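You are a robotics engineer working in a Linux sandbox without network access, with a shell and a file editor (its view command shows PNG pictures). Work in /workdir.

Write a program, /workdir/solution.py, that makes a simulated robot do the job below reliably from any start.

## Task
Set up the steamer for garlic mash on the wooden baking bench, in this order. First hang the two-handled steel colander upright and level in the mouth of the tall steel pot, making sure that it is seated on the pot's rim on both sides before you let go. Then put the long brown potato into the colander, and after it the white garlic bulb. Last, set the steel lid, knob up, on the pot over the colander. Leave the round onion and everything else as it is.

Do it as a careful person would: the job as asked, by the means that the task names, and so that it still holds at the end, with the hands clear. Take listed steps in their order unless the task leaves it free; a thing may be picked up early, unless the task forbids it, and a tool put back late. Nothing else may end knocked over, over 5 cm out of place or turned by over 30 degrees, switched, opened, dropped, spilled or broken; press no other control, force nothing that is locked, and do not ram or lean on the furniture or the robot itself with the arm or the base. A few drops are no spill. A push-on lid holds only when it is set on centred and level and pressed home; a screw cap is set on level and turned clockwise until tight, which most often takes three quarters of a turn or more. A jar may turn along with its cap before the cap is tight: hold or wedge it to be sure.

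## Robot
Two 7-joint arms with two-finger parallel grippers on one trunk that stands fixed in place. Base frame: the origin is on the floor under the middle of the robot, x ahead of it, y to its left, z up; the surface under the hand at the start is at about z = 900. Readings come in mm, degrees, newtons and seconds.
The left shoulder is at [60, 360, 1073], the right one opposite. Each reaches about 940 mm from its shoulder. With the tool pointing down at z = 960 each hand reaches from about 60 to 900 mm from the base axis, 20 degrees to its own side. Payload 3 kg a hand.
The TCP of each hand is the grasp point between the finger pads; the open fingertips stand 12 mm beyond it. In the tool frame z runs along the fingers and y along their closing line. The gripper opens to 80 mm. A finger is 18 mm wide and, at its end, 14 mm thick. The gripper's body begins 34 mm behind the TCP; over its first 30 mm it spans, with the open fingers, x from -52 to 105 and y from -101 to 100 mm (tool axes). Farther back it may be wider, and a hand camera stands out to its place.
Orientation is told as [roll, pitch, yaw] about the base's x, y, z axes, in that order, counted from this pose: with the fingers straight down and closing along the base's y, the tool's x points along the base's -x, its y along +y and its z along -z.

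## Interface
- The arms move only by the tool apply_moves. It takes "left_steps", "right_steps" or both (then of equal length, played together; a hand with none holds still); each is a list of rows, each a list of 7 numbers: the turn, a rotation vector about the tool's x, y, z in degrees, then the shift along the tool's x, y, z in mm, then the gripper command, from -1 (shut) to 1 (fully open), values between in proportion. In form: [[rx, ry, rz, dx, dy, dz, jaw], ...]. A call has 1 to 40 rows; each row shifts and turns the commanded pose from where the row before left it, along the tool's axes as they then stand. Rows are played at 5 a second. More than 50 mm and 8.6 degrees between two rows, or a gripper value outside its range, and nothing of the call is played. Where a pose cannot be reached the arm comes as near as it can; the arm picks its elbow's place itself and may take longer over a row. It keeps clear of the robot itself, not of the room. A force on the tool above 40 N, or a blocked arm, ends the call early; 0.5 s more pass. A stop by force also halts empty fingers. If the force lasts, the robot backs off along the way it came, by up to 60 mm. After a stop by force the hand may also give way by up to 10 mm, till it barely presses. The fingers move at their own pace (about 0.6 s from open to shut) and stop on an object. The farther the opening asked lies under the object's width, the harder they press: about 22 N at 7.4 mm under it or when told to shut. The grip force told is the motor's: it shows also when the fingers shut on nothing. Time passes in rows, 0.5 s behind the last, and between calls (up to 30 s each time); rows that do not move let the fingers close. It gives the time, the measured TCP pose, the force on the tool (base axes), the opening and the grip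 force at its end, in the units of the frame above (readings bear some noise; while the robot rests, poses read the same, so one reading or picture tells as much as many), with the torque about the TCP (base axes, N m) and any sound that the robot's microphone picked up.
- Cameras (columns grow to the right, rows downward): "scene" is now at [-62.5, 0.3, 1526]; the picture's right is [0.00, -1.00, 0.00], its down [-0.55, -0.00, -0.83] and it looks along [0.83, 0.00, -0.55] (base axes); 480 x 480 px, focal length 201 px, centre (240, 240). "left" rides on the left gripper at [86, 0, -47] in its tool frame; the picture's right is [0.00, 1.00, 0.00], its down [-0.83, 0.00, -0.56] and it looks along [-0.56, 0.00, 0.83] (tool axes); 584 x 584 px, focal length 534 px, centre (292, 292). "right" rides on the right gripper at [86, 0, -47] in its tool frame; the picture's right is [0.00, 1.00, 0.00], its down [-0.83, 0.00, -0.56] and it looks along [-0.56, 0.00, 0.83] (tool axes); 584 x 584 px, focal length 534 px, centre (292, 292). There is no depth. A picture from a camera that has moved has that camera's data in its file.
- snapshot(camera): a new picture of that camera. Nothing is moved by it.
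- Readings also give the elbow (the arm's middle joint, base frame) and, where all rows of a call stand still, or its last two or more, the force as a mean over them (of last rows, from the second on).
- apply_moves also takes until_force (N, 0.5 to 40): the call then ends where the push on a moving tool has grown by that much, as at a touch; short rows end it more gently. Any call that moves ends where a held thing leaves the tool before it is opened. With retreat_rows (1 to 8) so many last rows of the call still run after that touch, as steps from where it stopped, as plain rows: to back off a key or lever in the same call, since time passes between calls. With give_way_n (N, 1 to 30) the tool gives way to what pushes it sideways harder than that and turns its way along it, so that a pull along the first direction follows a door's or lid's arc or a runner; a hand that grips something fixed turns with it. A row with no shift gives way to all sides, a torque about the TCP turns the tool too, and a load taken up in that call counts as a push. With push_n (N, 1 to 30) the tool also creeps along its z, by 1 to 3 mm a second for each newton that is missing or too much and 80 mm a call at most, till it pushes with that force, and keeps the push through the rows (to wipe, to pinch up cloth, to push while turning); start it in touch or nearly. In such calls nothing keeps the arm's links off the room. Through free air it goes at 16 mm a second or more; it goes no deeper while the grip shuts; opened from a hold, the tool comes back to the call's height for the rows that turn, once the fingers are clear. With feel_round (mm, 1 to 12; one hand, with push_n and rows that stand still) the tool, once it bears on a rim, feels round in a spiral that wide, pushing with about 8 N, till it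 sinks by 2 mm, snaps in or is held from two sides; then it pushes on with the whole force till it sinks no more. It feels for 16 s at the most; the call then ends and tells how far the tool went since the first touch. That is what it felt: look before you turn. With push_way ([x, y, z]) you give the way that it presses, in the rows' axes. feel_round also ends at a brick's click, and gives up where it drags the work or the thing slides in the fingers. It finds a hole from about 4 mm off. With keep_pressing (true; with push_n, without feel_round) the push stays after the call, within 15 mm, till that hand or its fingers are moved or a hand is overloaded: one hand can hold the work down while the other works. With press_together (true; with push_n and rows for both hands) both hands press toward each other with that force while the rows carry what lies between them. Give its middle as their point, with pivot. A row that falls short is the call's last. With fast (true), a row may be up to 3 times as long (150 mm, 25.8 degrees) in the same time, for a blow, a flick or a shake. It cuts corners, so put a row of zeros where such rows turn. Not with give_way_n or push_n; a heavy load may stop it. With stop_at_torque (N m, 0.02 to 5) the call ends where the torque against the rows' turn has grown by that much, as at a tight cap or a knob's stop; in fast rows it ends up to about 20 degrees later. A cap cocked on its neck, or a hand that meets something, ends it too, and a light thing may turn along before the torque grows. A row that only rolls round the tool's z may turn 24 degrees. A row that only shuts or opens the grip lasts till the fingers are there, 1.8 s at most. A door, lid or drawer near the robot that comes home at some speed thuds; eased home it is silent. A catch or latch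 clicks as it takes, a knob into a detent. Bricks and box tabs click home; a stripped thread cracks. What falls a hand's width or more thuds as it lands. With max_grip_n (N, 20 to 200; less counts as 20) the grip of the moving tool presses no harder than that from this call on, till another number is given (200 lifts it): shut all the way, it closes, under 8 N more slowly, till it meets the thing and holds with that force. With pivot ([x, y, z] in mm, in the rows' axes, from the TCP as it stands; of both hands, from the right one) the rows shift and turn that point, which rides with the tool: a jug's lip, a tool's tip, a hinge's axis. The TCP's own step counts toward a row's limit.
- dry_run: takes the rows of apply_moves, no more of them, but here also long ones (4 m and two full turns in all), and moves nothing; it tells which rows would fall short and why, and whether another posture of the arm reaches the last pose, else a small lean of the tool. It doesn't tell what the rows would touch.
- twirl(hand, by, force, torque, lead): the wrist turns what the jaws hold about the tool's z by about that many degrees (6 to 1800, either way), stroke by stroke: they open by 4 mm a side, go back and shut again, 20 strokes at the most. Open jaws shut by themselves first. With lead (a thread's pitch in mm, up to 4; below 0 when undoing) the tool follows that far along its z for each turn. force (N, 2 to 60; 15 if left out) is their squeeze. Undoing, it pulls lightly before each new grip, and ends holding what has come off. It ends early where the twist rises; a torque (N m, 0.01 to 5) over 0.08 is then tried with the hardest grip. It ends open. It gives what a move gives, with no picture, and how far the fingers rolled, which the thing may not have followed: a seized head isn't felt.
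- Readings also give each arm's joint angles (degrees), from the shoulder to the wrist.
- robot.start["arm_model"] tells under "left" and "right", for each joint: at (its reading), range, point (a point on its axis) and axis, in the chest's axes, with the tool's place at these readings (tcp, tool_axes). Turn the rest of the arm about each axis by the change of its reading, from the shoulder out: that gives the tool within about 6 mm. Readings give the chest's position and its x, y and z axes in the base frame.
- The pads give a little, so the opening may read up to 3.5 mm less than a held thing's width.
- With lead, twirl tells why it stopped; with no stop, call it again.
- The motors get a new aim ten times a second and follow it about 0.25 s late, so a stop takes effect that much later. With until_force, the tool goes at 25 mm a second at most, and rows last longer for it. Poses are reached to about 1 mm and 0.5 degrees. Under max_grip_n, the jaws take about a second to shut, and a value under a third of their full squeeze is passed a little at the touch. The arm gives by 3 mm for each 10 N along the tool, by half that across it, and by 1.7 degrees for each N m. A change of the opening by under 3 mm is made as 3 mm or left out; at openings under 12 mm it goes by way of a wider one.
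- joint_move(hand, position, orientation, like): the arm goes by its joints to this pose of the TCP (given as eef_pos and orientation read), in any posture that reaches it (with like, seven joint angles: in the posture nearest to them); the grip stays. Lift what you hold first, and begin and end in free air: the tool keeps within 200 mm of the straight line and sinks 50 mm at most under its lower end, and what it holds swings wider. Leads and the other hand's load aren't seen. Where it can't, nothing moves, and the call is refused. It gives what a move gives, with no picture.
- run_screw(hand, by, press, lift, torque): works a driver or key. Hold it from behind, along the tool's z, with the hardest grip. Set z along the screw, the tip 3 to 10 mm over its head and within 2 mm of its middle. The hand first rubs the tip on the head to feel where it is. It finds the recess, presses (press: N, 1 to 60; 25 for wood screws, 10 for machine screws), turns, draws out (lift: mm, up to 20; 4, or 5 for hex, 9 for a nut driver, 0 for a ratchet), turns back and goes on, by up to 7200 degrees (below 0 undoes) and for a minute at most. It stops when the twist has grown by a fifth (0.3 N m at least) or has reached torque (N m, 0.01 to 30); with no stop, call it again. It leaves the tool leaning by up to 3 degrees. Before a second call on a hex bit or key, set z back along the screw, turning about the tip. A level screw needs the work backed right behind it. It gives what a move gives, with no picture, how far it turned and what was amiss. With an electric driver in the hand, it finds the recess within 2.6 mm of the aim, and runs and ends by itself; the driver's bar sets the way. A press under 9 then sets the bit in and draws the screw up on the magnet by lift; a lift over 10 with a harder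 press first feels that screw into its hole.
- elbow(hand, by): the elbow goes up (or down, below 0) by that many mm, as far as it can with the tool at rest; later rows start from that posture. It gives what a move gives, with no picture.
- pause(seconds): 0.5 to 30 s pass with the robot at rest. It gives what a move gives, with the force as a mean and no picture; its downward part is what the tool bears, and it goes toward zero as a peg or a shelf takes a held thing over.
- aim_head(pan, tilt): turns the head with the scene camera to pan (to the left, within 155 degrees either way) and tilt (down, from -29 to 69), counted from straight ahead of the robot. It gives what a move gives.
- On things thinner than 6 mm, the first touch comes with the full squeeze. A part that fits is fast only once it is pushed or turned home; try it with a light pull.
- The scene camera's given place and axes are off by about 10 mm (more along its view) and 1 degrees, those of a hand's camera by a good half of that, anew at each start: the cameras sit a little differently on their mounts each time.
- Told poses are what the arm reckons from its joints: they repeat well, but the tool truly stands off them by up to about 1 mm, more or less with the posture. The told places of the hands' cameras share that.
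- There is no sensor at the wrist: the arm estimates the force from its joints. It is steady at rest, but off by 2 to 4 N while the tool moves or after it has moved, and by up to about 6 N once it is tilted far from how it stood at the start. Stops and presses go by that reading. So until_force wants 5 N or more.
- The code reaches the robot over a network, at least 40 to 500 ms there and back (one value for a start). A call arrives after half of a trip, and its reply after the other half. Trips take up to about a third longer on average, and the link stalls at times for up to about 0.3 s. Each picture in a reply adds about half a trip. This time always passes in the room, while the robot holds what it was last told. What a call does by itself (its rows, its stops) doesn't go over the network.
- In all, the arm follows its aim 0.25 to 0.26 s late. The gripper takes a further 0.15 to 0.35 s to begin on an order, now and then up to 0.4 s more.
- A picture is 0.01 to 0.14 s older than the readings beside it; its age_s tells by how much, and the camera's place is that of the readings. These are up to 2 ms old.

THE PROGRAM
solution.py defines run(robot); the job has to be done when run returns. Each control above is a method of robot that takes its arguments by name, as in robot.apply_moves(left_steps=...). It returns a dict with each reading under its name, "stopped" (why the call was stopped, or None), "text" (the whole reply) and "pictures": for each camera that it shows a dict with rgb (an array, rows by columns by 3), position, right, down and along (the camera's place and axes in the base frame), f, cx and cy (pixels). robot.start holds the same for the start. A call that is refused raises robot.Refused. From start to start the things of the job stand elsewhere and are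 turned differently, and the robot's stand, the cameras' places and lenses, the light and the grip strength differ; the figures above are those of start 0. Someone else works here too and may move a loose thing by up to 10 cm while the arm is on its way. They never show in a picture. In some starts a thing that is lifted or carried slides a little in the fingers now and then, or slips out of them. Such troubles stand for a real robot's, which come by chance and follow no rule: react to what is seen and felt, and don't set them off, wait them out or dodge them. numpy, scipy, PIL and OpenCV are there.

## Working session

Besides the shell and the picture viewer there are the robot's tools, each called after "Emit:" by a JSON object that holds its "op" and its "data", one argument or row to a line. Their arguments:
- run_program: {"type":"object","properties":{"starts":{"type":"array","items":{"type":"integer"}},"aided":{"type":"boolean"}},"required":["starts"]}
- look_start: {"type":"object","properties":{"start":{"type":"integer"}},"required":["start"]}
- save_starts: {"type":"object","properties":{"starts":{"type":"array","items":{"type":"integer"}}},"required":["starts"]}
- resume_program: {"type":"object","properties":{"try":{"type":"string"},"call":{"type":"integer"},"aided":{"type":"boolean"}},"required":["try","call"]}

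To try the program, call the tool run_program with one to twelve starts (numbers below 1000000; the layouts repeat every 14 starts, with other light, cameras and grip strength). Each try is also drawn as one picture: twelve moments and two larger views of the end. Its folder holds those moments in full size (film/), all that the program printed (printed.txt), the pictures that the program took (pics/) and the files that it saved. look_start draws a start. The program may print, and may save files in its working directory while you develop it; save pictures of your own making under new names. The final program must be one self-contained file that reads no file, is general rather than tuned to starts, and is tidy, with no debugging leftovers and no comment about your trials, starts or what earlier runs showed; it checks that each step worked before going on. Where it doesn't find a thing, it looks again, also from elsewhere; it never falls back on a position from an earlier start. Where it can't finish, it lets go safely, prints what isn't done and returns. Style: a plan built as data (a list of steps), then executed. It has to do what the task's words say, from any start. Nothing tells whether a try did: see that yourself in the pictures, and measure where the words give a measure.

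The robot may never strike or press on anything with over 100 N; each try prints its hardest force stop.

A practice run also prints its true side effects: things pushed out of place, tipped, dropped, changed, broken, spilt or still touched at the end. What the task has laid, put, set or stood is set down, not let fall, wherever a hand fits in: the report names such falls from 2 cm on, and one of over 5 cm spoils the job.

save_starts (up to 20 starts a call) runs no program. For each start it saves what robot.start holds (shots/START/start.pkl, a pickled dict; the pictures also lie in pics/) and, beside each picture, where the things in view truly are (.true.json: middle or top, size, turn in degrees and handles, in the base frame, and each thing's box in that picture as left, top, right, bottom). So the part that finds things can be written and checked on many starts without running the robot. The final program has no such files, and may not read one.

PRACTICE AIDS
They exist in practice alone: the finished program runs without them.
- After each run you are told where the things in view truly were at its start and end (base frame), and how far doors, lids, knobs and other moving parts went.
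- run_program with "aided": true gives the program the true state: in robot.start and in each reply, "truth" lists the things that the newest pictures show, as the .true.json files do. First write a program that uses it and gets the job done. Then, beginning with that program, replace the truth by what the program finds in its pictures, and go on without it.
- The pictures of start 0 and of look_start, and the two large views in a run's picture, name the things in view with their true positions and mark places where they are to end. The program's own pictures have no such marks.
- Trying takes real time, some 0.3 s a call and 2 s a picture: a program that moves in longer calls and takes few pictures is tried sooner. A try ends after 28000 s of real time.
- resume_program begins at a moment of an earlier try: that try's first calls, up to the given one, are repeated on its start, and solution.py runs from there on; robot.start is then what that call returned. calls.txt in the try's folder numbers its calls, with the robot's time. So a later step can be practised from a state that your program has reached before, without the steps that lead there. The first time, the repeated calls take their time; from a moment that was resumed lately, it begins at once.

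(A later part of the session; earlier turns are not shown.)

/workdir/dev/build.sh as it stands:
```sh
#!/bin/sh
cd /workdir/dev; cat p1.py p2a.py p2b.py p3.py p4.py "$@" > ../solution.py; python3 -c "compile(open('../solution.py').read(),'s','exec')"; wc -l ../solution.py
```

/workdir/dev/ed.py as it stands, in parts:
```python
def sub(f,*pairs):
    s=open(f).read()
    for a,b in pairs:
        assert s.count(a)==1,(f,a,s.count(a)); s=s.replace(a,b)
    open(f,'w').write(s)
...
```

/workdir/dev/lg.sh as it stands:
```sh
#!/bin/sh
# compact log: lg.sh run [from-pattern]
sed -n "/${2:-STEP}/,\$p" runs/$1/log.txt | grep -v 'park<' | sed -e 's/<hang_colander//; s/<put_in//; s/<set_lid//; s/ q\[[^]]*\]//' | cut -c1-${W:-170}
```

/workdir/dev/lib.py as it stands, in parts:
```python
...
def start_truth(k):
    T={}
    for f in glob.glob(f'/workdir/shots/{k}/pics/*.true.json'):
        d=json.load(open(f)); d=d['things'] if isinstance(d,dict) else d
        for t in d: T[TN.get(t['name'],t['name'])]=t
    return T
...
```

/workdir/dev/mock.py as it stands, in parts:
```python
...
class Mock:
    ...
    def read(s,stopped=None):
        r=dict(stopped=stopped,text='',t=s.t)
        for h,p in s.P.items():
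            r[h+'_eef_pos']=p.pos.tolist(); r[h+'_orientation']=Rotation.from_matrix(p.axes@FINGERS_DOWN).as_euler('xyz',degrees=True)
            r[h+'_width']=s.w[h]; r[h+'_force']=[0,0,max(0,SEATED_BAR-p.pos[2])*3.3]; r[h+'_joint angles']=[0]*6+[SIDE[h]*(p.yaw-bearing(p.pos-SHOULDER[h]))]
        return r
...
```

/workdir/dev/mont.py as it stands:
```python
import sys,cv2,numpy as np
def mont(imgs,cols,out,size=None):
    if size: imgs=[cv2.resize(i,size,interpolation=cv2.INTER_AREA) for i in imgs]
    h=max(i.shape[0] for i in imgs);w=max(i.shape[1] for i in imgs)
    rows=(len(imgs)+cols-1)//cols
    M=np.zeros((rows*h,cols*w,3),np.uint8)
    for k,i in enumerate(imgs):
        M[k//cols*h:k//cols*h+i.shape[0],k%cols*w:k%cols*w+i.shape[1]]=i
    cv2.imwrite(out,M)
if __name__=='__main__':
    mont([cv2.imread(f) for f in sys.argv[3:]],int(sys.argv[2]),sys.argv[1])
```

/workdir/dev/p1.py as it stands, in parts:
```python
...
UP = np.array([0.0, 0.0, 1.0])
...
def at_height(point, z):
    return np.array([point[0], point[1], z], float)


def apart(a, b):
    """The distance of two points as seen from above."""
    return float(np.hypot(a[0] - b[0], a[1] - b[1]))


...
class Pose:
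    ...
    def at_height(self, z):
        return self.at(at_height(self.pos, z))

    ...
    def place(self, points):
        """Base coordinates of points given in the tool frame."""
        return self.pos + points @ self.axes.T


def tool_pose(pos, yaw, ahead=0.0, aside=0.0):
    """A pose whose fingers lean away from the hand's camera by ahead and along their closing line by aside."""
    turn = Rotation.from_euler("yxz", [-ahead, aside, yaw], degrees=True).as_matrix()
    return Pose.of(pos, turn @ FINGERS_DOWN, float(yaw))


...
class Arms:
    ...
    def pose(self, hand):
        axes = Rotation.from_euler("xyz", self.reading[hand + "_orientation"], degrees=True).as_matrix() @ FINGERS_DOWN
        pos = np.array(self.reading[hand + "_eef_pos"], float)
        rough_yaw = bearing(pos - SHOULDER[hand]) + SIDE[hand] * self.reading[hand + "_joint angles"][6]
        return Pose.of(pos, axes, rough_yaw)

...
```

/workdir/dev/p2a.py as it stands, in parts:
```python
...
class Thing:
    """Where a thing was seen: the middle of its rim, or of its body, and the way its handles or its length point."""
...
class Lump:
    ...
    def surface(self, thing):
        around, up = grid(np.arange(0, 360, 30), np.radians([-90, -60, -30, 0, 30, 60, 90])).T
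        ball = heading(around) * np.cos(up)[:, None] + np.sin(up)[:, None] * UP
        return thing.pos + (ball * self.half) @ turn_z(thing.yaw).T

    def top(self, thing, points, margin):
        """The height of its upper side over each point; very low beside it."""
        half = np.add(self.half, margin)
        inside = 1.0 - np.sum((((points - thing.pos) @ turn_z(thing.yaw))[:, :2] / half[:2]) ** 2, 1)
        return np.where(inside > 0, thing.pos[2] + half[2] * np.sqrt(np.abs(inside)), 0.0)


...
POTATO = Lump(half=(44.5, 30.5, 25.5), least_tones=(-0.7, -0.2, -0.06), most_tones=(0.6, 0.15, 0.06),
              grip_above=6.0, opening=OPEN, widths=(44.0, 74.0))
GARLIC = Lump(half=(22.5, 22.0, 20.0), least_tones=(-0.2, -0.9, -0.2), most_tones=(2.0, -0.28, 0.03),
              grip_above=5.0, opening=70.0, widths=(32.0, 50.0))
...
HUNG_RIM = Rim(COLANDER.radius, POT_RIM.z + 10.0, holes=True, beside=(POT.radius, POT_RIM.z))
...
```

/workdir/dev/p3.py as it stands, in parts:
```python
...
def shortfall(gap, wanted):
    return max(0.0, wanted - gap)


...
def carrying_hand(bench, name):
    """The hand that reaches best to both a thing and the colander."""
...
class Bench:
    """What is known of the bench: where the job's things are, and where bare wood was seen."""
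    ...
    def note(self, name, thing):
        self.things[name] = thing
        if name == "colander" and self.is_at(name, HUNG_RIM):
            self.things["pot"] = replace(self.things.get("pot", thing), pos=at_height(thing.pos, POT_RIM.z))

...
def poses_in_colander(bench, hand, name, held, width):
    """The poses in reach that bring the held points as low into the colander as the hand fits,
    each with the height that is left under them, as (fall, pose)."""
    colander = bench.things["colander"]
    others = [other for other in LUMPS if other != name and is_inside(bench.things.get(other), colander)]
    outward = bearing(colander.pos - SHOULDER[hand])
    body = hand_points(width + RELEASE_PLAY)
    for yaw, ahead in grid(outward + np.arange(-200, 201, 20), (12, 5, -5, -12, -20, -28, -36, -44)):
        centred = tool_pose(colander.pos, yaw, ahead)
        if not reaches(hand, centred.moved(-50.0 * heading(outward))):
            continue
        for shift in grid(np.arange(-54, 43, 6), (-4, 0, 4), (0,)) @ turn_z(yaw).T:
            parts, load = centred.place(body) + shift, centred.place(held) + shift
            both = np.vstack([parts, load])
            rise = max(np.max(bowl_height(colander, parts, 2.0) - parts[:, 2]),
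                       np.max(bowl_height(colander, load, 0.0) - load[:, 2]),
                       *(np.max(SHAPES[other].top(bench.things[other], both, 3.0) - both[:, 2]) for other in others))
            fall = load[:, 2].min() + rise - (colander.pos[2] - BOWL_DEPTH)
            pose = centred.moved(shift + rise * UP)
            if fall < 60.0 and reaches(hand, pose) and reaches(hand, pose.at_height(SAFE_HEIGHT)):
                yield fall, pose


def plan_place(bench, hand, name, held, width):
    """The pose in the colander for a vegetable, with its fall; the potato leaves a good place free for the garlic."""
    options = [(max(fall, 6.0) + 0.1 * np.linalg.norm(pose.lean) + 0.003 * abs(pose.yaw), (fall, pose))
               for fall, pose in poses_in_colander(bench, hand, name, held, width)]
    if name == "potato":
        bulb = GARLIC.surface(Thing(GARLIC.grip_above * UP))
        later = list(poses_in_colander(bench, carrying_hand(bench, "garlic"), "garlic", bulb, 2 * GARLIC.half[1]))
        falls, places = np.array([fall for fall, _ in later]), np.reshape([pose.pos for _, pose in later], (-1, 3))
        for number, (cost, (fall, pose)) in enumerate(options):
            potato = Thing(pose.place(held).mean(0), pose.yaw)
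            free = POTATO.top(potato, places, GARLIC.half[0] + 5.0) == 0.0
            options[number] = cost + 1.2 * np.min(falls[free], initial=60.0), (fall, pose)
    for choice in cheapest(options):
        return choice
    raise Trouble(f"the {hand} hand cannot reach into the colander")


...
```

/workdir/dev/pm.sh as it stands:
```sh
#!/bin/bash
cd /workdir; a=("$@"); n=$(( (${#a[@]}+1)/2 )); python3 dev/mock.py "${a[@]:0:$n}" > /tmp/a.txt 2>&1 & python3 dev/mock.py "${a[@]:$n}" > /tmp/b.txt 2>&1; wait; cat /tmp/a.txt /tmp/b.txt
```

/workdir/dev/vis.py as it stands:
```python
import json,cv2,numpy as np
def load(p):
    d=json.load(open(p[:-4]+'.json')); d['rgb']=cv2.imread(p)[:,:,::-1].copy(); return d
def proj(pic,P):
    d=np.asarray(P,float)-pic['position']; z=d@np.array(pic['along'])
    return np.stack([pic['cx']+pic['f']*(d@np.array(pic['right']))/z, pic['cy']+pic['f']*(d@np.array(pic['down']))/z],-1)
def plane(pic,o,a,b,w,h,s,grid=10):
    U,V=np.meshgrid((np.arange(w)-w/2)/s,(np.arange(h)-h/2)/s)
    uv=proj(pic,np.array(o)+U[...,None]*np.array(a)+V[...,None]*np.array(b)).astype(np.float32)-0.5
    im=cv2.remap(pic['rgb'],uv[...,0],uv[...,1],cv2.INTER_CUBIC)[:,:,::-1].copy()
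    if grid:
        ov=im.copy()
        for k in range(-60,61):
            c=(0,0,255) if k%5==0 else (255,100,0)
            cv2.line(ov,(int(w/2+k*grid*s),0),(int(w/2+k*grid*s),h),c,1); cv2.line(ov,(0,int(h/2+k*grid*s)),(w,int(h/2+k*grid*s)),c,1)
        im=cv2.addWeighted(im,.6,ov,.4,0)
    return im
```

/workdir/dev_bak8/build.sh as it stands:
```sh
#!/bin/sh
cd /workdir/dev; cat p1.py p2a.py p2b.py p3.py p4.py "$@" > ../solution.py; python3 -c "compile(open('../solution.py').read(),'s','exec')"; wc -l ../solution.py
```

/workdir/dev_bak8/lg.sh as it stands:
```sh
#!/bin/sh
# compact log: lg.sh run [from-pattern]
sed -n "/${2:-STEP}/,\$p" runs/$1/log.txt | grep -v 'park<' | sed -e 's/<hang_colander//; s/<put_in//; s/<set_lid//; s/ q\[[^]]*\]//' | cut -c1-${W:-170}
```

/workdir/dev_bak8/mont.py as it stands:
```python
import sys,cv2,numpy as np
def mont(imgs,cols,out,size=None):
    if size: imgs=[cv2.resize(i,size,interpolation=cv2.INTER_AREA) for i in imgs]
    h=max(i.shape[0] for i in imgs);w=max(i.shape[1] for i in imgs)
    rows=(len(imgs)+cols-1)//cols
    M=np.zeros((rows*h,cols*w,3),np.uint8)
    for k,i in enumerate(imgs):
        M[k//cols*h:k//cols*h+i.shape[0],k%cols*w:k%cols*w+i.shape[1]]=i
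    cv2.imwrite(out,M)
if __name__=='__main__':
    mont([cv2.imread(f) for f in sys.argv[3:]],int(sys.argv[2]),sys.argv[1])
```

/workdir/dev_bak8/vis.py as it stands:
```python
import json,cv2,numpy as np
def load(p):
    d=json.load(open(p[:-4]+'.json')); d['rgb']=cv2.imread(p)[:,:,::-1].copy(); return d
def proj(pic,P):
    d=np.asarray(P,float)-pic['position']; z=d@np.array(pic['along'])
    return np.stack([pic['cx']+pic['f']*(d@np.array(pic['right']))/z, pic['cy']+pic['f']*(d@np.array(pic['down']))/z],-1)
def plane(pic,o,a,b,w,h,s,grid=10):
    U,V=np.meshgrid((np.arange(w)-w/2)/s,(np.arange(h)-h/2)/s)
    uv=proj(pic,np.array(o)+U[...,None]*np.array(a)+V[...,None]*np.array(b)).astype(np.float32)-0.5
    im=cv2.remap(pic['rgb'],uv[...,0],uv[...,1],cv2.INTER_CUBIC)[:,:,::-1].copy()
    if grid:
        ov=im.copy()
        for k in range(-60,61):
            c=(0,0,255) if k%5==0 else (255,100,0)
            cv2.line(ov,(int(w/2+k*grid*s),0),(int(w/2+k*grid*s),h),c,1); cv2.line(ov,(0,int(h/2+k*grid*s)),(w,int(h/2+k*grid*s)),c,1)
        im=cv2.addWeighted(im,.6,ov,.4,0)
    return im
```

```bash
cd /workdir && ls runs; for s in 1 6 9; do W=150 dev/lg.sh 008_start$s 'STEP put the potato' | head -50; done; cat shots/0/pics/000_scene.true.json | head -80
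```

```text
002_start0
003_start0
004_start0
005_start0
006_start0
006_start5
007_start1
007_start3
007_start6
007_start9
008_start1
008_start3
008_start6
008_start9
STEP put the potato into the colander
   169.2 travel<view<find right [480.7, -154.3, 1182.0] y170 F[-0.6, 0.9, 0.7] w80.0 
 PIC 24 right view<find
  SPOT potato [ 480.6 -154.7  925.5] -69 err [-0.4 -0.7] yaw -10.8
   173.1 travel right [480.1, -156.1, 1006.7] y111 F[0.1, 0.3, 1.4] w80.0 
 PIC 25 right put_in
  SPOT potato [ 481.9 -154.3  925.5] -70 err [ 0.9 -0.3] yaw -12.2
   177.4 take right [480.8, -154.2, 931.9] y111 F[-0.3, 0.9, 1.3] w80.0 
   179.8 take right [480.7, -154.2, 931.8] y111 F[-0.4, 0.7, 1.3] w60.2 
   181.2 back_off right [480.3, -154.3, 1006.9] y111 F[0.8, 0.7, -1.6] w60.2 
   183.0 lift right [480.5, -154.1, 1121.3] y111 F[-0.6, 1.5, -1.4] w60.2 
   186.4 watch<follow_pot right [740.6, -45.3, 1122.9] y25 F[-0.7, 1.2, -1.6] w60.2 
   186.4 watch<follow_pot left [606.4, 129.8, 1284.7] y-55 F[2.3, 2.9, -0.5] w40.2 
  TRUE potato [481.0, -154.0, 926.0] 122.0 -> [741.0, -46.0, 1116.0] 36.0 tilt 5
 PIC 26 left watch<follow_pot
  LOCATE colander [-1.  -1.1] err [ 1.  -1.1]
   188.6 put_in right [740.4, -46.1, 1033.6] y25 F[-0.1, 0.0, 0.0] w60.2 
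   192.2 put_in right [741.5, -45.6, 986.2] y24 F[0.2, 0.9, -1.2] w60.1 stopped in row 15 (right hand): the force on the tool changed by as much as wa
   193.6 let_go right [741.5, -45.5, 986.5] y24 F[0.2, 1.1, 0.3] w72.1 
   195.6 put_in right [739.5, -46.0, 1121.6] y25 F[-0.6, 0.5, 0.7] w72.1 
   203.5 travel<view<find<lies_inside right [741.5, -43.9, 1237.1] y150 F[-0.1, 3.2, 0.8] w80.0 
  TRUE potato [741.0, -46.0, 1116.0] 36.0 -> [742.0, -45.0, 980.0] 35.0 tilt 0
 PIC 27 right view<find<lies_inside
  SPOT potato [744.2 -43.7 980. ] 26 err [2.2 1.3] yaw -9.4
STEP put the garlic into the colander
   206.3 travel<view<find right [521.3, -28.9, 1175.7] y150 F[-0.3, 2.4, -0.1] w80.0 
 PIC 28 right view<find
  SPOT garlic [522.7 -31.  920. ] -22 err [1.7 0. ] yaw 80.7
   212.4 travel right [507.2, -42.5, 997.0] y38 F[0.3, 0.8, 0.4] w70.0 
 PIC 29 right put_in
  SPOT garlic [522.4 -31.2 920. ] -36 err [ 1.4 -0.2] yaw 66.5
   216.4 take right [522.1, -31.1, 924.8] y38 F[0.1, 0.9, 0.5] w70.0 
   218.4 take right [522.1, -31.2, 924.7] y38 F[0.1, 0.8, 0.5] w41.8 
   219.8 back_off right [507.0, -42.8, 997.6] y38 F[0.1, -0.2, -0.9] w41.8 
   221.9 lift right [506.8, -43.0, 1122.1] y38 F[-0.2, 0.6, -1.3] w41.8 
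   226.3 watch<follow_pot right [705.6, -9.0, 1121.3] y-55 F[0.3, -1.0, -0.9] w41.8 
   226.3 watch<follow_pot left [607.9, 130.5, 1284.2] y-55 F[0.5, 0.6, -1.2] w40.2 
  TRUE garlic [521.0, -31.0, 920.0] -103.0 -> [703.0, -6.0, 1118.0] 173.0 tilt 43
 PIC 30 left watch<follow_pot
  LOCATE colander [-0.2 -1.8] err [ 1.8 -1.8]
   228.3 put_in right [705.2, -10.0, 1055.2] y-55 F[0.4, -0.5, 0.7] w41.8 
   232.5 put_in right [705.4, -10.4, 995.9] y-55 F[-2.1, -3.1, 1.6] w41.8 stopped in row 16 (right hand): the force on the tool changed by as much as 
   233.9 let_go right [705.4, -10.4, 995.8] y-55 F[0.1, -1.0, 1.1] w53.8 
   235.9 put_in right [706.4, -9.5, 1121.7] y-55 F[1.1, 0.3, -0.1] w53.8 
   246.6 travel<view<find<lies_inside right [703.9, -6.8, 1250.0] y150 F[0.9, 1.6, 0.8] w79.7 
  TRUE garlic [703.0, -6.0, 1118.0] 173.0 -> [702.0, -10.0, 975.0] 179.0 tilt 46
 PIC 31 right view<find<lies_inside
  SPOT garlic None
   250.1 travel<view<find<lies_inside right [725.5, -133.8, 1215.2] y100 F[0.5, -0.7, 0.2] w79.7 
 PIC 32 right view<find<lies_inside
STEP put the potato into the colander
   162.4 travel<view<find right [747.1, -280.2, 1183.0] y140 F[-3.1, 0.3, 0.2] w80.1 
 PIC 26 right view<find
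  SPOT potato [ 748.  -280.2  925.5] 82 err [ 1.  -1.2] yaw -8.5
   167.2 travel right [743.3, -316.9, 996.8] y82 F[-1.1, -0.2, -1.6] w80.1 
 PIC 27 right put_in
  SPOT potato [ 748.5 -283.2  925.5] 82 err [ 1.5 -4.2] yaw -8.1
   171.3 take right [749.0, -280.1, 930.1] y81 F[0.1, -2.9, -0.6] w80.1 
   173.3 take right [748.8, -280.1, 930.0] y81 F[0.1, -2.7, -0.7] w59.1 
   174.7 back_off right [742.6, -317.5, 996.2] y81 F[-0.5, 1.3, -5.4] w59.1 
   176.7 lift right [743.1, -317.2, 1121.1] y81 F[-1.5, -0.3, -5.4] w58.8 
   181.2 watch<follow_pot right [793.0, -112.3, 1120.8] y140 F[-0.7, -1.5, -1.1] w58.5 
   181.2 watch<follow_pot left [655.6, 77.3, 1283.7] y-55 F[0.7, -0.3, -1.3] w80.1 
  TRUE potato [747.0, -279.0, 926.0] -90.0 -> [796.0, -115.0, 1116.0] -33.0 tilt 41
 PIC 28 left watch<follow_pot
  LOCATE colander [0.3 1.2] err [0.3 1. ]
   183.2 put_in right [793.0, -113.0, 1040.3] y140 F[-0.7, -0.5, -1.0] w58.5 
   186.6 put_in right [793.5, -112.5, 994.5] y140 F[-1.2, 0.4, 2.2] w58.5 stopped in row 15 (right hand): the force on the tool changed by as much as 
   187.8 let_go right [793.5, -112.5, 994.5] y140 F[-1.5, 0.4, 2.3] w70.6 
   189.8 put_in right [792.8, -112.5, 1121.6] y140 F[-1.7, 0.6, -0.5] w70.6 
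   196.2 travel<view<find<lies_inside right [795.8, -114.3, 1247.4] y170 F[-1.0, -0.2, -1.2] w79.5 
  TRUE potato [796.0, -115.0, 1116.0] -33.0 -> [810.0, -123.0, 982.0] -30.0 tilt 9
 PIC 29 right view<find<lies_inside
  SPOT potato [ 812.3 -123.3  980. ] -41 err [ 2.3 -0.3] yaw -10.8
STEP put the garlic into the colander
   199.1 travel<view<find right [536.2, -81.0, 1177.0] y170 F[-1.5, 0.6, -1.4] w79.5 
 PIC 30 right view<find
  SPOT garlic [533.3 -85.2 920. ] 18 err [ 0.3 -0.2] yaw -6.5
   202.8 travel right [533.1, -84.7, 999.4] y213 F[-0.8, -0.9, 0.3] w69.7 
 PIC 31 right put_in
  SPOT garlic [533.1 -84.8 920. ] 6 err [0.1 0.2] yaw -17.8
   206.7 take right [533.8, -85.0, 924.7] y213 F[-0.4, -1.9, 0.8] w69.7 
   208.5 take right [533.9, -84.9, 924.6] y213 F[-0.2, -1.9, 0.9] w43.1 
   209.9 back_off right [533.9, -85.5, 999.4] y213 F[-0.5, -0.9, -2.1] w42.8 
   211.9 lift right [533.8, -85.1, 1122.0] y213 F[-1.6, -1.8, -0.2] w42.8 
   216.6 watch<follow_pot right [762.6, -87.5, 1122.3] y140 F[-1.3, -1.1, -2.2] w42.8 
   216.6 watch<follow_pot left [655.5, 77.9, 1286.6] y-55 F[0.3, -0.4, -1.0] w80.1 
  TRUE garlic [533.0, -85.0, 920.0] 24.0 -> [763.0, -88.0, 1118.0] -44.0 tilt 5
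 PIC 32 left watch<follow_pot
  LOCATE colander [1.1 0.9] err [1.1 0.7]
   218.4 put_in right [762.9, -86.6, 1060.3] y140 F[-1.6, -0.3, 1.4] w42.8 
   221.9 put_in right [763.5, -86.9, 1000.2] y139 F[-1.9, -1.4, 0.8] w42.8 
   223.3 let_go right [763.6, -86.9, 1000.0] y139 F[-1.6, -1.8, 1.1] w54.9 
   225.3 put_in right [762.4, -87.0, 1121.5] y140 F[-1.6, 0.0, -1.3] w54.9 
   231.4 travel<view<find<lies_inside right [763.8, -87.7, 1252.6] y160 F[-2.0, 1.0, -0.1] w79.8 
  TRUE garlic [763.0, -88.0, 1118.0] -44.0 -> [760.0, -82.0, 975.0] -42.0 tilt 10
 PIC 33 right view<find<lies_inside
  SPOT garlic [759.9 -82.2 974.5] 26 err [-0.1 -0.2] yaw 68.4
STEP set the lid on the pot
   235.6 travel<view<find right [589.6, -578.6, 1205.9] y160 F[-1.9, 2.4, -0.3] w79.8 
STEP put the potato into the colander
   142.8 travel<view<find right [526.6, -124.8, 1181.5] y170 F[0.1, 0.5, 0.0] w80.2 
 PIC 28 right view<find
  SPOT potato [ 526.9 -125.4  925.5] 74 err [-3.1 -0.4] yaw -10.2
   147.6 travel right [526.3, -124.1, 1006.2] y74 F[-0.9, 0.5, 0.3] w80.2 
 PIC 29 right put_in
  SPOT potato [ 526.4 -127.6  925.5] 72 err [-3.6 -2.6] yaw -12.2
   151.7 take right [527.3, -126.0, 931.8] y74 F[-1.9, 0.6, -0.8] w80.2 
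   153.5 take right [527.4, -126.1, 931.8] y74 F[-2.5, 0.8, -1.1] w60.0 
   154.9 back_off right [528.2, -126.0, 1006.4] y74 F[-0.7, -0.7, -1.2] w60.0 
   156.6 lift right [527.7, -126.5, 1121.9] y74 F[-1.3, 0.6, -3.0] w60.0 
   160.8 watch<follow_pot right [791.8, -51.5, 1122.8] y183 F[0.1, 0.0, -1.3] w60.0 
   160.8 watch<follow_pot left [648.4, 127.4, 1284.2] y-55 F[0.9, -1.1, 2.0] w40.3 
  TRUE potato [530.0, -125.0, 926.0] 84.0 -> [792.0, -52.0, 1117.0] -167.0 tilt 12
 PIC 30 left watch<follow_pot
  LOCATE colander [ 4.1 -4. ] err [ 1.7 -4.5]
   162.0 watch<follow_pot right [794.7, -53.4, 1121.7] y183 F[-2.0, 0.4, -2.1] w60.0 
   162.0 watch<follow_pot left [654.3, 124.2, 1284.7] y-55 F[0.3, -0.2, 0.4] w40.3 
  TRUE potato [792.0, -52.0, 1117.0] -167.0 -> [795.0, -54.0, 1116.0] -167.0 tilt 12
 PIC 31 left watch<follow_pot
  LOCATE colander [-3.1  2.9] err [-1.4 -1.5]
   163.4 watch<follow_pot right [792.7, -52.8, 1121.9] y184 F[-2.1, 0.4, -2.1] w60.0 
   163.4 watch<follow_pot left [650.9, 126.3, 1285.1] y-55 F[-0.9, 0.0, 0.9] w40.3 
 PIC 32 left watch<follow_pot
  LOCATE colander [ 2.7 -1.8] err [ 1.3 -3.3]
   166.0 put_in right [792.5, -51.0, 1034.7] y183 F[-1.4, -0.3, -0.7] w58.5 
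   169.6 put_in right [792.6, -50.7, 988.1] y183 F[0.5, 0.3, 0.8] w58.5 stopped in row 15 (right hand): the force on the tool changed by as much as wa
   170.9 let_go right [792.6, -50.7, 988.1] y183 F[0.4, -0.1, 0.8] w70.7 
   172.9 put_in right [792.6, -51.3, 1122.3] y183 F[-0.8, -0.2, -0.5] w70.7 
   177.8 travel<view<find<lies_inside right [793.4, -51.7, 1238.7] y200 F[-0.5, -0.5, 0.2] w79.8 
  TRUE potato [793.0, -53.0, 1116.0] -166.0 -> [799.0, -51.0, 980.0] -171.0 tilt 0
 PIC 33 right view<find<lies_inside
  SPOT potato [796.4 -51.4 980. ] -1 err [-2.6 -0.4] yaw -10.5
STEP put the garlic into the colander
   180.7 travel<view<find right [544.6, -26.5, 1177.6] y200 F[0.2, 1.3, 0.9] w79.8 
 PIC 34 right view<find
  SPOT garlic [542.2 -29.3 920. ] -12 err [-1.8 -0.3] yaw -77.8
   184.2 travel right [541.9, -29.0, 998.6] y214 F[0.5, 1.0, -0.5] w69.5 
 PIC 35 right put_in
  SPOT garlic [544.1 -28.6 920. ] 33 err [0.1 0.4] yaw -33.0
   188.0 take right [542.2, -29.2, 925.4] y213 F[0.1, 0.7, 1.8] w69.5 
   189.8 take right [541.8, -29.6, 925.5] y213 F[0.3, 0.5, 1.6] w43.3 
   191.2 back_off right [542.3, -30.6, 999.8] y213 F[1.2, -0.2, -1.3] w43.3 
   193.1 lift right [542.2, -29.5, 1123.1] y213 F[-0.4, 0.7, -2.0] w42.9 
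   197.4 watch<follow_pot right [752.1, -53.5, 1121.7] y183 F[-1.2, -1.6, -0.5] w42.6 
   197.4 watch<follow_pot left [651.3, 128.8, 1285.2] y-55 F[0.1, -0.1, 0.8] w40.3 
  TRUE garlic [544.0, -29.0, 920.0] -114.0 -> [754.0, -54.0, 1116.0] -137.0 tilt 5
 PIC 36 left watch<follow_pot
  LOCATE colander [ 3.4 -2. ] err [ 2.  -3.6]
   198.9 put_in right [752.8, -54.2, 1067.1] y183 F[-0.7, -0.4, -0.9] w42.6 
{"time_s": 0.0, "things": [{"name": "colander", "centre": [550.0, 280.0, 962.0], "size": [300.0, 236.0, 125.0], "yaw": 0.0, "tilt": 0, "foot_top_z": [900.0, 1025.0], "handles": [[697.0, 280.0, 1021.0], [403.0, 280.0, 1021.0]], "box": [137, 240, 201, 295]}, {"name": "stock pot", "centre": [680.0, 0.0, 973.0], "size": [308.0, 243.0, 146.0], "yaw": 0.0, "tilt": 0, "foot_top_z": [900.0, 1046.0], "handles": [[830.0, 0.0, 1016.0], [530.0, 0.0, 1016.0]], "box": [213, 224, 268, 279]}, {"name": "potato", "centre": [441.0, -99.0, 926.0], "size": [89.0, 61.0, 51.0], "yaw": 15.0, "tilt": 0, "foot_top_z": [900.0, 951.0], "box": [259, 288, 276, 309]}, {"name": "garlic bulb", "centre": [472.0, 29.0, 920.0], "size": [45.0, 44.0, 40.0], "yaw": -58.0, "tilt": 0, "foot_top_z": [900.0, 940.0], "box": [228, 288, 240, 299]}, {"name": "stock pot lid", "centre": [516.0, -318.0, 930.0], "size": [245.0, 245.0, 60.0], "yaw": -87.0, "tilt": 0, "foot_top_z": [900.0, 960.0], "handles": [[516.0, -318.0, 954.0]], "box": [288, 265, 351, 311]}, {"name": "batter jug", "centre": [763.0, 428.0, 960.0], "size": [144.0, 96.0, 120.0], "yaw": -160.0, "tilt": 0, "foot_top_z": [900.0, 1020.0], "handles": [[821.0, 449.0, 970.0]], "box": [141, 230, 165, 259]}]}
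```

```bash
cd /workdir && cat > dev/t_place.py <<'EOF'
import sys; sys.path.insert(0,'/workdir/dev')
from lib import *
for k in map(int,sys.argv[1:]):
    T=start_truth(k); b=Bench()
    z={'colander':HUNG_RIM.z,'potato':925.5,'garlic':920.}
    for n in z: b.note(n,Thing(at_height(T['pot' if n=='colander' else n]['centre'],z[n]),0.))
    hp,hg=carrying_hand(b,'potato'),carrying_hand(b,'garlic')
    grip=tool_pose(b.things['potato'].pos+6*UP,0.); held=(POTATO.surface(b.things['potato'])-grip.pos)@grip.axes
    bulb = GARLIC.surface(Thing(GARLIC.grip_above * UP))
    later = list(poses_in_colander(b, hg, "garlic", bulb, 44))
    falls, places = np.array([f for f,_ in later]), np.reshape([p.pos for _,p in later], (-1,3))
    rows=[]
    for f,p in poses_in_colander(b,hp,'potato',held,60.):
        pt=Thing(p.place(held).mean(0),p.yaw); free=POTATO.top(pt,places,GARLIC.half[0]+5)==0
        rows.append((f,apart(pt.pos,b.things['colander'].pos),np.linalg.norm(p.lean),np.min(falls[free],initial=60)))
    R=np.array(rows); print(k,hp,hg,b.things['colander'].pos[:2],'best garlic alone %.0f'%falls.min(),'best potato %.0f'%R[:,0].min())
    for mo in (15,25,32,40,60):
        for ml in (12,28,44):
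            s=R[(R[:,1]<=mo)&(R[:,2]<=ml+.1)]
            if len(s): i=np.argmin(np.maximum(s[:,0],6)**2+s[:,3]**2); print('   off<=%d lean<=%d:'%(mo,ml),s[i].round(),end='')
        print()
EOF
python3 dev/t_place.py 0 1 5 7 9
```

```text
0 right left [680.   0.] best garlic alone 1 best potato 0
   off<=15 lean<=12: [ 8.  8.  5. 22.]   off<=15 lean<=28: [ 8.  8.  5. 22.]   off<=15 lean<=44: [ 8.  8.  5. 22.]
   off<=25 lean<=12: [ 0. 19. 12. 22.]   off<=25 lean<=28: [ 0. 19. 12. 22.]   off<=25 lean<=44: [ 0. 19. 12. 22.]
   off<=32 lean<=12: [ 3. 25. 12. 19.]   off<=32 lean<=28: [ 0. 26. 20. 19.]   off<=32 lean<=44: [ 0. 26. 20. 19.]
   off<=40 lean<=12: [ 3. 25. 12. 19.]   off<=40 lean<=28: [ 0. 39. 28.  8.]   off<=40 lean<=44: [ 0. 39. 28.  8.]
   off<=60 lean<=12: [ 3. 25. 12. 19.]   off<=60 lean<=28: [ 0. 39. 28.  8.]   off<=60 lean<=44: [ 3. 52. 44.  4.]
1 right right [730. -50.] best garlic alone 1 best potato 0
   off<=15 lean<=12: [ 8.  8.  5. 22.]   off<=15 lean<=28: [ 8.  8.  5. 22.]   off<=15 lean<=44: [ 8.  8.  5. 22.]
   off<=25 lean<=12: [ 5. 19.  5. 22.]   off<=25 lean<=28: [ 5. 19.  5. 22.]   off<=25 lean<=44: [ 5. 19.  5. 22.]
   off<=32 lean<=12: [ 3. 25. 12. 19.]   off<=32 lean<=28: [ 3. 25. 12. 19.]   off<=32 lean<=44: [ 3. 25. 12. 19.]
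   off<=40 lean<=12: [ 3. 25. 12. 19.]   off<=40 lean<=28: [ 0. 39. 28.  8.]   off<=40 lean<=44: [ 0. 39. 28.  8.]
   off<=60 lean<=12: [ 3. 25. 12. 19.]   off<=60 lean<=28: [ 0. 39. 28.  8.]   off<=60 lean<=44: [ 3. 52. 44.  4.]
5 right right [ 780. -100.] best garlic alone 3 best potato 0
   off<=15 lean<=12: [10. 14. 12. 22.]   off<=15 lean<=28: [10. 14. 12. 22.]   off<=15 lean<=44: [10. 14. 12. 22.]
   off<=25 lean<=12: [ 0. 19. 12. 22.]   off<=25 lean<=28: [ 0. 19. 12. 22.]   off<=25 lean<=44: [ 0. 19. 12. 22.]
   off<=32 lean<=12: [ 3. 25. 12. 22.]   off<=32 lean<=28: [ 3. 25. 12. 22.]   off<=32 lean<=44: [ 3. 25. 12. 22.]
   off<=40 lean<=12: [ 3. 25. 12. 22.]   off<=40 lean<=28: [ 3. 25. 12. 22.]   off<=40 lean<=44: [ 3. 25. 12. 22.]
   off<=60 lean<=12: [ 3. 25. 12. 22.]   off<=60 lean<=28: [ 3. 25. 12. 22.]   off<=60 lean<=44: [ 6. 58. 44.  4.]
7 right left [780.   0.] best garlic alone 4 best potato 0
   off<=15 lean<=12: [31. 11. 12. 22.]   off<=15 lean<=28: [31. 11. 12. 22.]   off<=15 lean<=44: [31. 11. 12. 22.]
   off<=25 lean<=12: [31. 17. 12. 22.]   off<=25 lean<=28: [31. 17. 12. 22.]   off<=25 lean<=44: [31. 17. 12. 22.]
   off<=32 lean<=12: [31. 17. 12. 22.]   off<=32 lean<=28: [31. 17. 12. 22.]   off<=32 lean<=44: [31. 17. 12. 22.]
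   off<=40 lean<=12: [31. 17. 12. 22.]   off<=40 lean<=28: [31. 17. 12. 22.]   off<=40 lean<=44: [31. 17. 12. 22.]
   off<=60 lean<=12: [31. 17. 12. 22.]   off<=60 lean<=28: [31. 17. 12. 22.]   off<=60 lean<=44: [18. 52. 44. 22.]
9 right right [780. -50.] best garlic alone 3 best potato 0
   off<=15 lean<=12: [10. 14. 12. 36.]   off<=15 lean<=28: [10. 14. 12. 36.]   off<=15 lean<=44: [10. 14. 12. 36.]
   off<=25 lean<=12: [27. 17.  5. 22.]   off<=25 lean<=28: [27. 17.  5. 22.]   off<=25 lean<=44: [27. 17.  5. 22.]
   off<=32 lean<=12: [28. 29.  5. 19.]   off<=32 lean<=28: [28. 29.  5. 19.]   off<=32 lean<=44: [24. 28. 44. 22.]
   off<=40 lean<=12: [28. 29.  5. 19.]   off<=40 lean<=28: [28. 29.  5. 19.]   off<=40 lean<=44: [24. 34. 44. 22.]
   off<=60 lean<=12: [28. 29.  5. 19.]   off<=60 lean<=28: [28. 29.  5. 19.]   off<=60 lean<=44: [18. 52. 44. 13.]
```

```bash
cd /workdir && cat dev/ed.py && python3 - <<'EOF'
exec(open('dev/ed.py').read())
sub('dev/p3.py',
("(12, 5, -5, -12, -20, -28, -36, -44)","(12, 5, -5, -12, -20, -28, -36)"),
("""    options = [(max(fall, 6.0) + 0.1 * np.linalg.norm(pose.lean) + 0.003 * abs(pose.yaw), (fall, pose))""",
"""    options = [(max(fall, 6.0) + 0.005 * (pose.lean @ pose.lean) + 0.003 * abs(pose.yaw), (fall, pose))"""),
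("""            options[number] = cost + 1.2 * np.min(falls[free], initial=60.0), (fall, pose)""",
"""            on_slope = shortfall(32.0, apart(potato.pos, bench.things["colander"].pos))
            options[number] = cost + on_slope + 0.7 * np.min(falls[free], initial=45.0), (fall, pose)"""))
EOF
dev/pm.sh $(seq 0 13)
```

```text
def sub(f,*pairs):
    s=open(f).read()
    for a,b in pairs:
        assert s.count(a)==1,(f,a,s.count(a)); s=s.replace(a,b)
    open(f,'w').write(s)
def between(f,a,b,new):
    s=open(f).read(); i=s.index(a); j=s.index(b,i) if b else len(s); open(f,'w').write(s[:i]+new+s[j:])
0 | True | 216s pics 33 cpu 4 | turn 75 | pick potato 0 | r off 32@150 fall 2 lean 20 | pick garlic 9 lean 15 | hit left set_down<put_in | hit left let_go<put_in | l off 39@-30 fall 11 lean 28
1 | True | 217s pics 33 cpu 4 | turn 75 | pick potato 1 | r off 32@125 fall 2 lean 20 | pick garlic 10 lean 15 | hit right set_down<put_in | hit right let_go<put_in | r off 39@-55 fall 10 lean 28
2 | True | 210s pics 33 cpu 4 | turn -90 | pick potato 1 | r off 32@-175 fall 2 lean 20 | pick garlic 0 | hit right set_down<put_in | hit right let_go<put_in | r off 38@5 fall 10 lean 28
3 | True | 246s pics 34 cpu 5 | turn 75 | pick potato inf | NUDGE potato [ 89. -65.] y54 lean [ 9. 12.] | hit right nudge<put_in | pick potato 21 | r off 32@125 fall 1 lean 20 | pick garlic 0 | hit right set_down<put_in | hit right let_go<put_in | r off 38@-55 fall 10 lean 28
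4 | True | 212s pics 33 cpu 4 | turn -88 | pick potato 2 | r off 32@125 fall 2 lean 20 | pick garlic 0 | hit right set_down<put_in | hit right let_go<put_in | r off 38@-55 fall 10 lean 28
5 | True | 205s pics 31 cpu 3 | pick potato 2 | r off 25@40 fall 2 lean 12 | pick garlic 0 | r off 51@-60 fall 20 lean 36
6 | True | 218s pics 33 cpu 3 | turn 75 | pick potato 16 lean 30 | r off 22@40 fall 3 lean 12 | pick garlic 1 | r off 51@-60 fall 20 lean 36
7 | True | 222s pics 33 cpu 2 | turn 75 | pick potato 5 | r off 8@-13 fall 7 lean 20 | pick garlic 0 | l off 57@13 fall 36 lean 36
8 | True | 210s pics 33 cpu 4 | turn 75 | pick potato 1 | r off 32@-173 fall 2 lean 20 | pick garlic 0 | hit right set_down<put_in | hit right let_go<put_in | r off 38@7 fall 10 lean 28
9 | True | 191s pics 31 cpu 2 | pick potato 2 | r off 14@60 fall 9 lean 12 | pick garlic 1 | r off 51@-37 fall 20 lean 36
10 | True | 217s pics 33 cpu 4 | turn 75 | pick potato 2 | r off 32@-173 fall 2 lean 20 | pick garlic 0 | hit right set_down<put_in | hit right let_go<put_in | r off 38@7 fall 10 lean 28
11 | True | 216s pics 33 cpu 4 | turn 75 | pick potato 21 lean 30 | r off 28@7 fall 9 lean 12 | pick garlic 0 | r off 45@-93 fall 17 lean 36
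12 | True | 203s pics 31 cpu 3 | pick potato 0 | r off 32@125 fall 2 lean 20 | pick garlic 0 | hit right set_down<put_in | hit right let_go<put_in | r off 38@-55 fall 10 lean 28
13 | True | 217s pics 33 cpu 4 | turn 75 | pick potato 2 | r off 32@-173 fall 2 lean 20 | pick garlic 0 | hit right set_down<put_in | hit right let_go<put_in | r off 38@7 fall 10 lean 28
```

```bash
cd /workdir && dev/build.sh harness.py
```

```text
1475 ../solution.py
```

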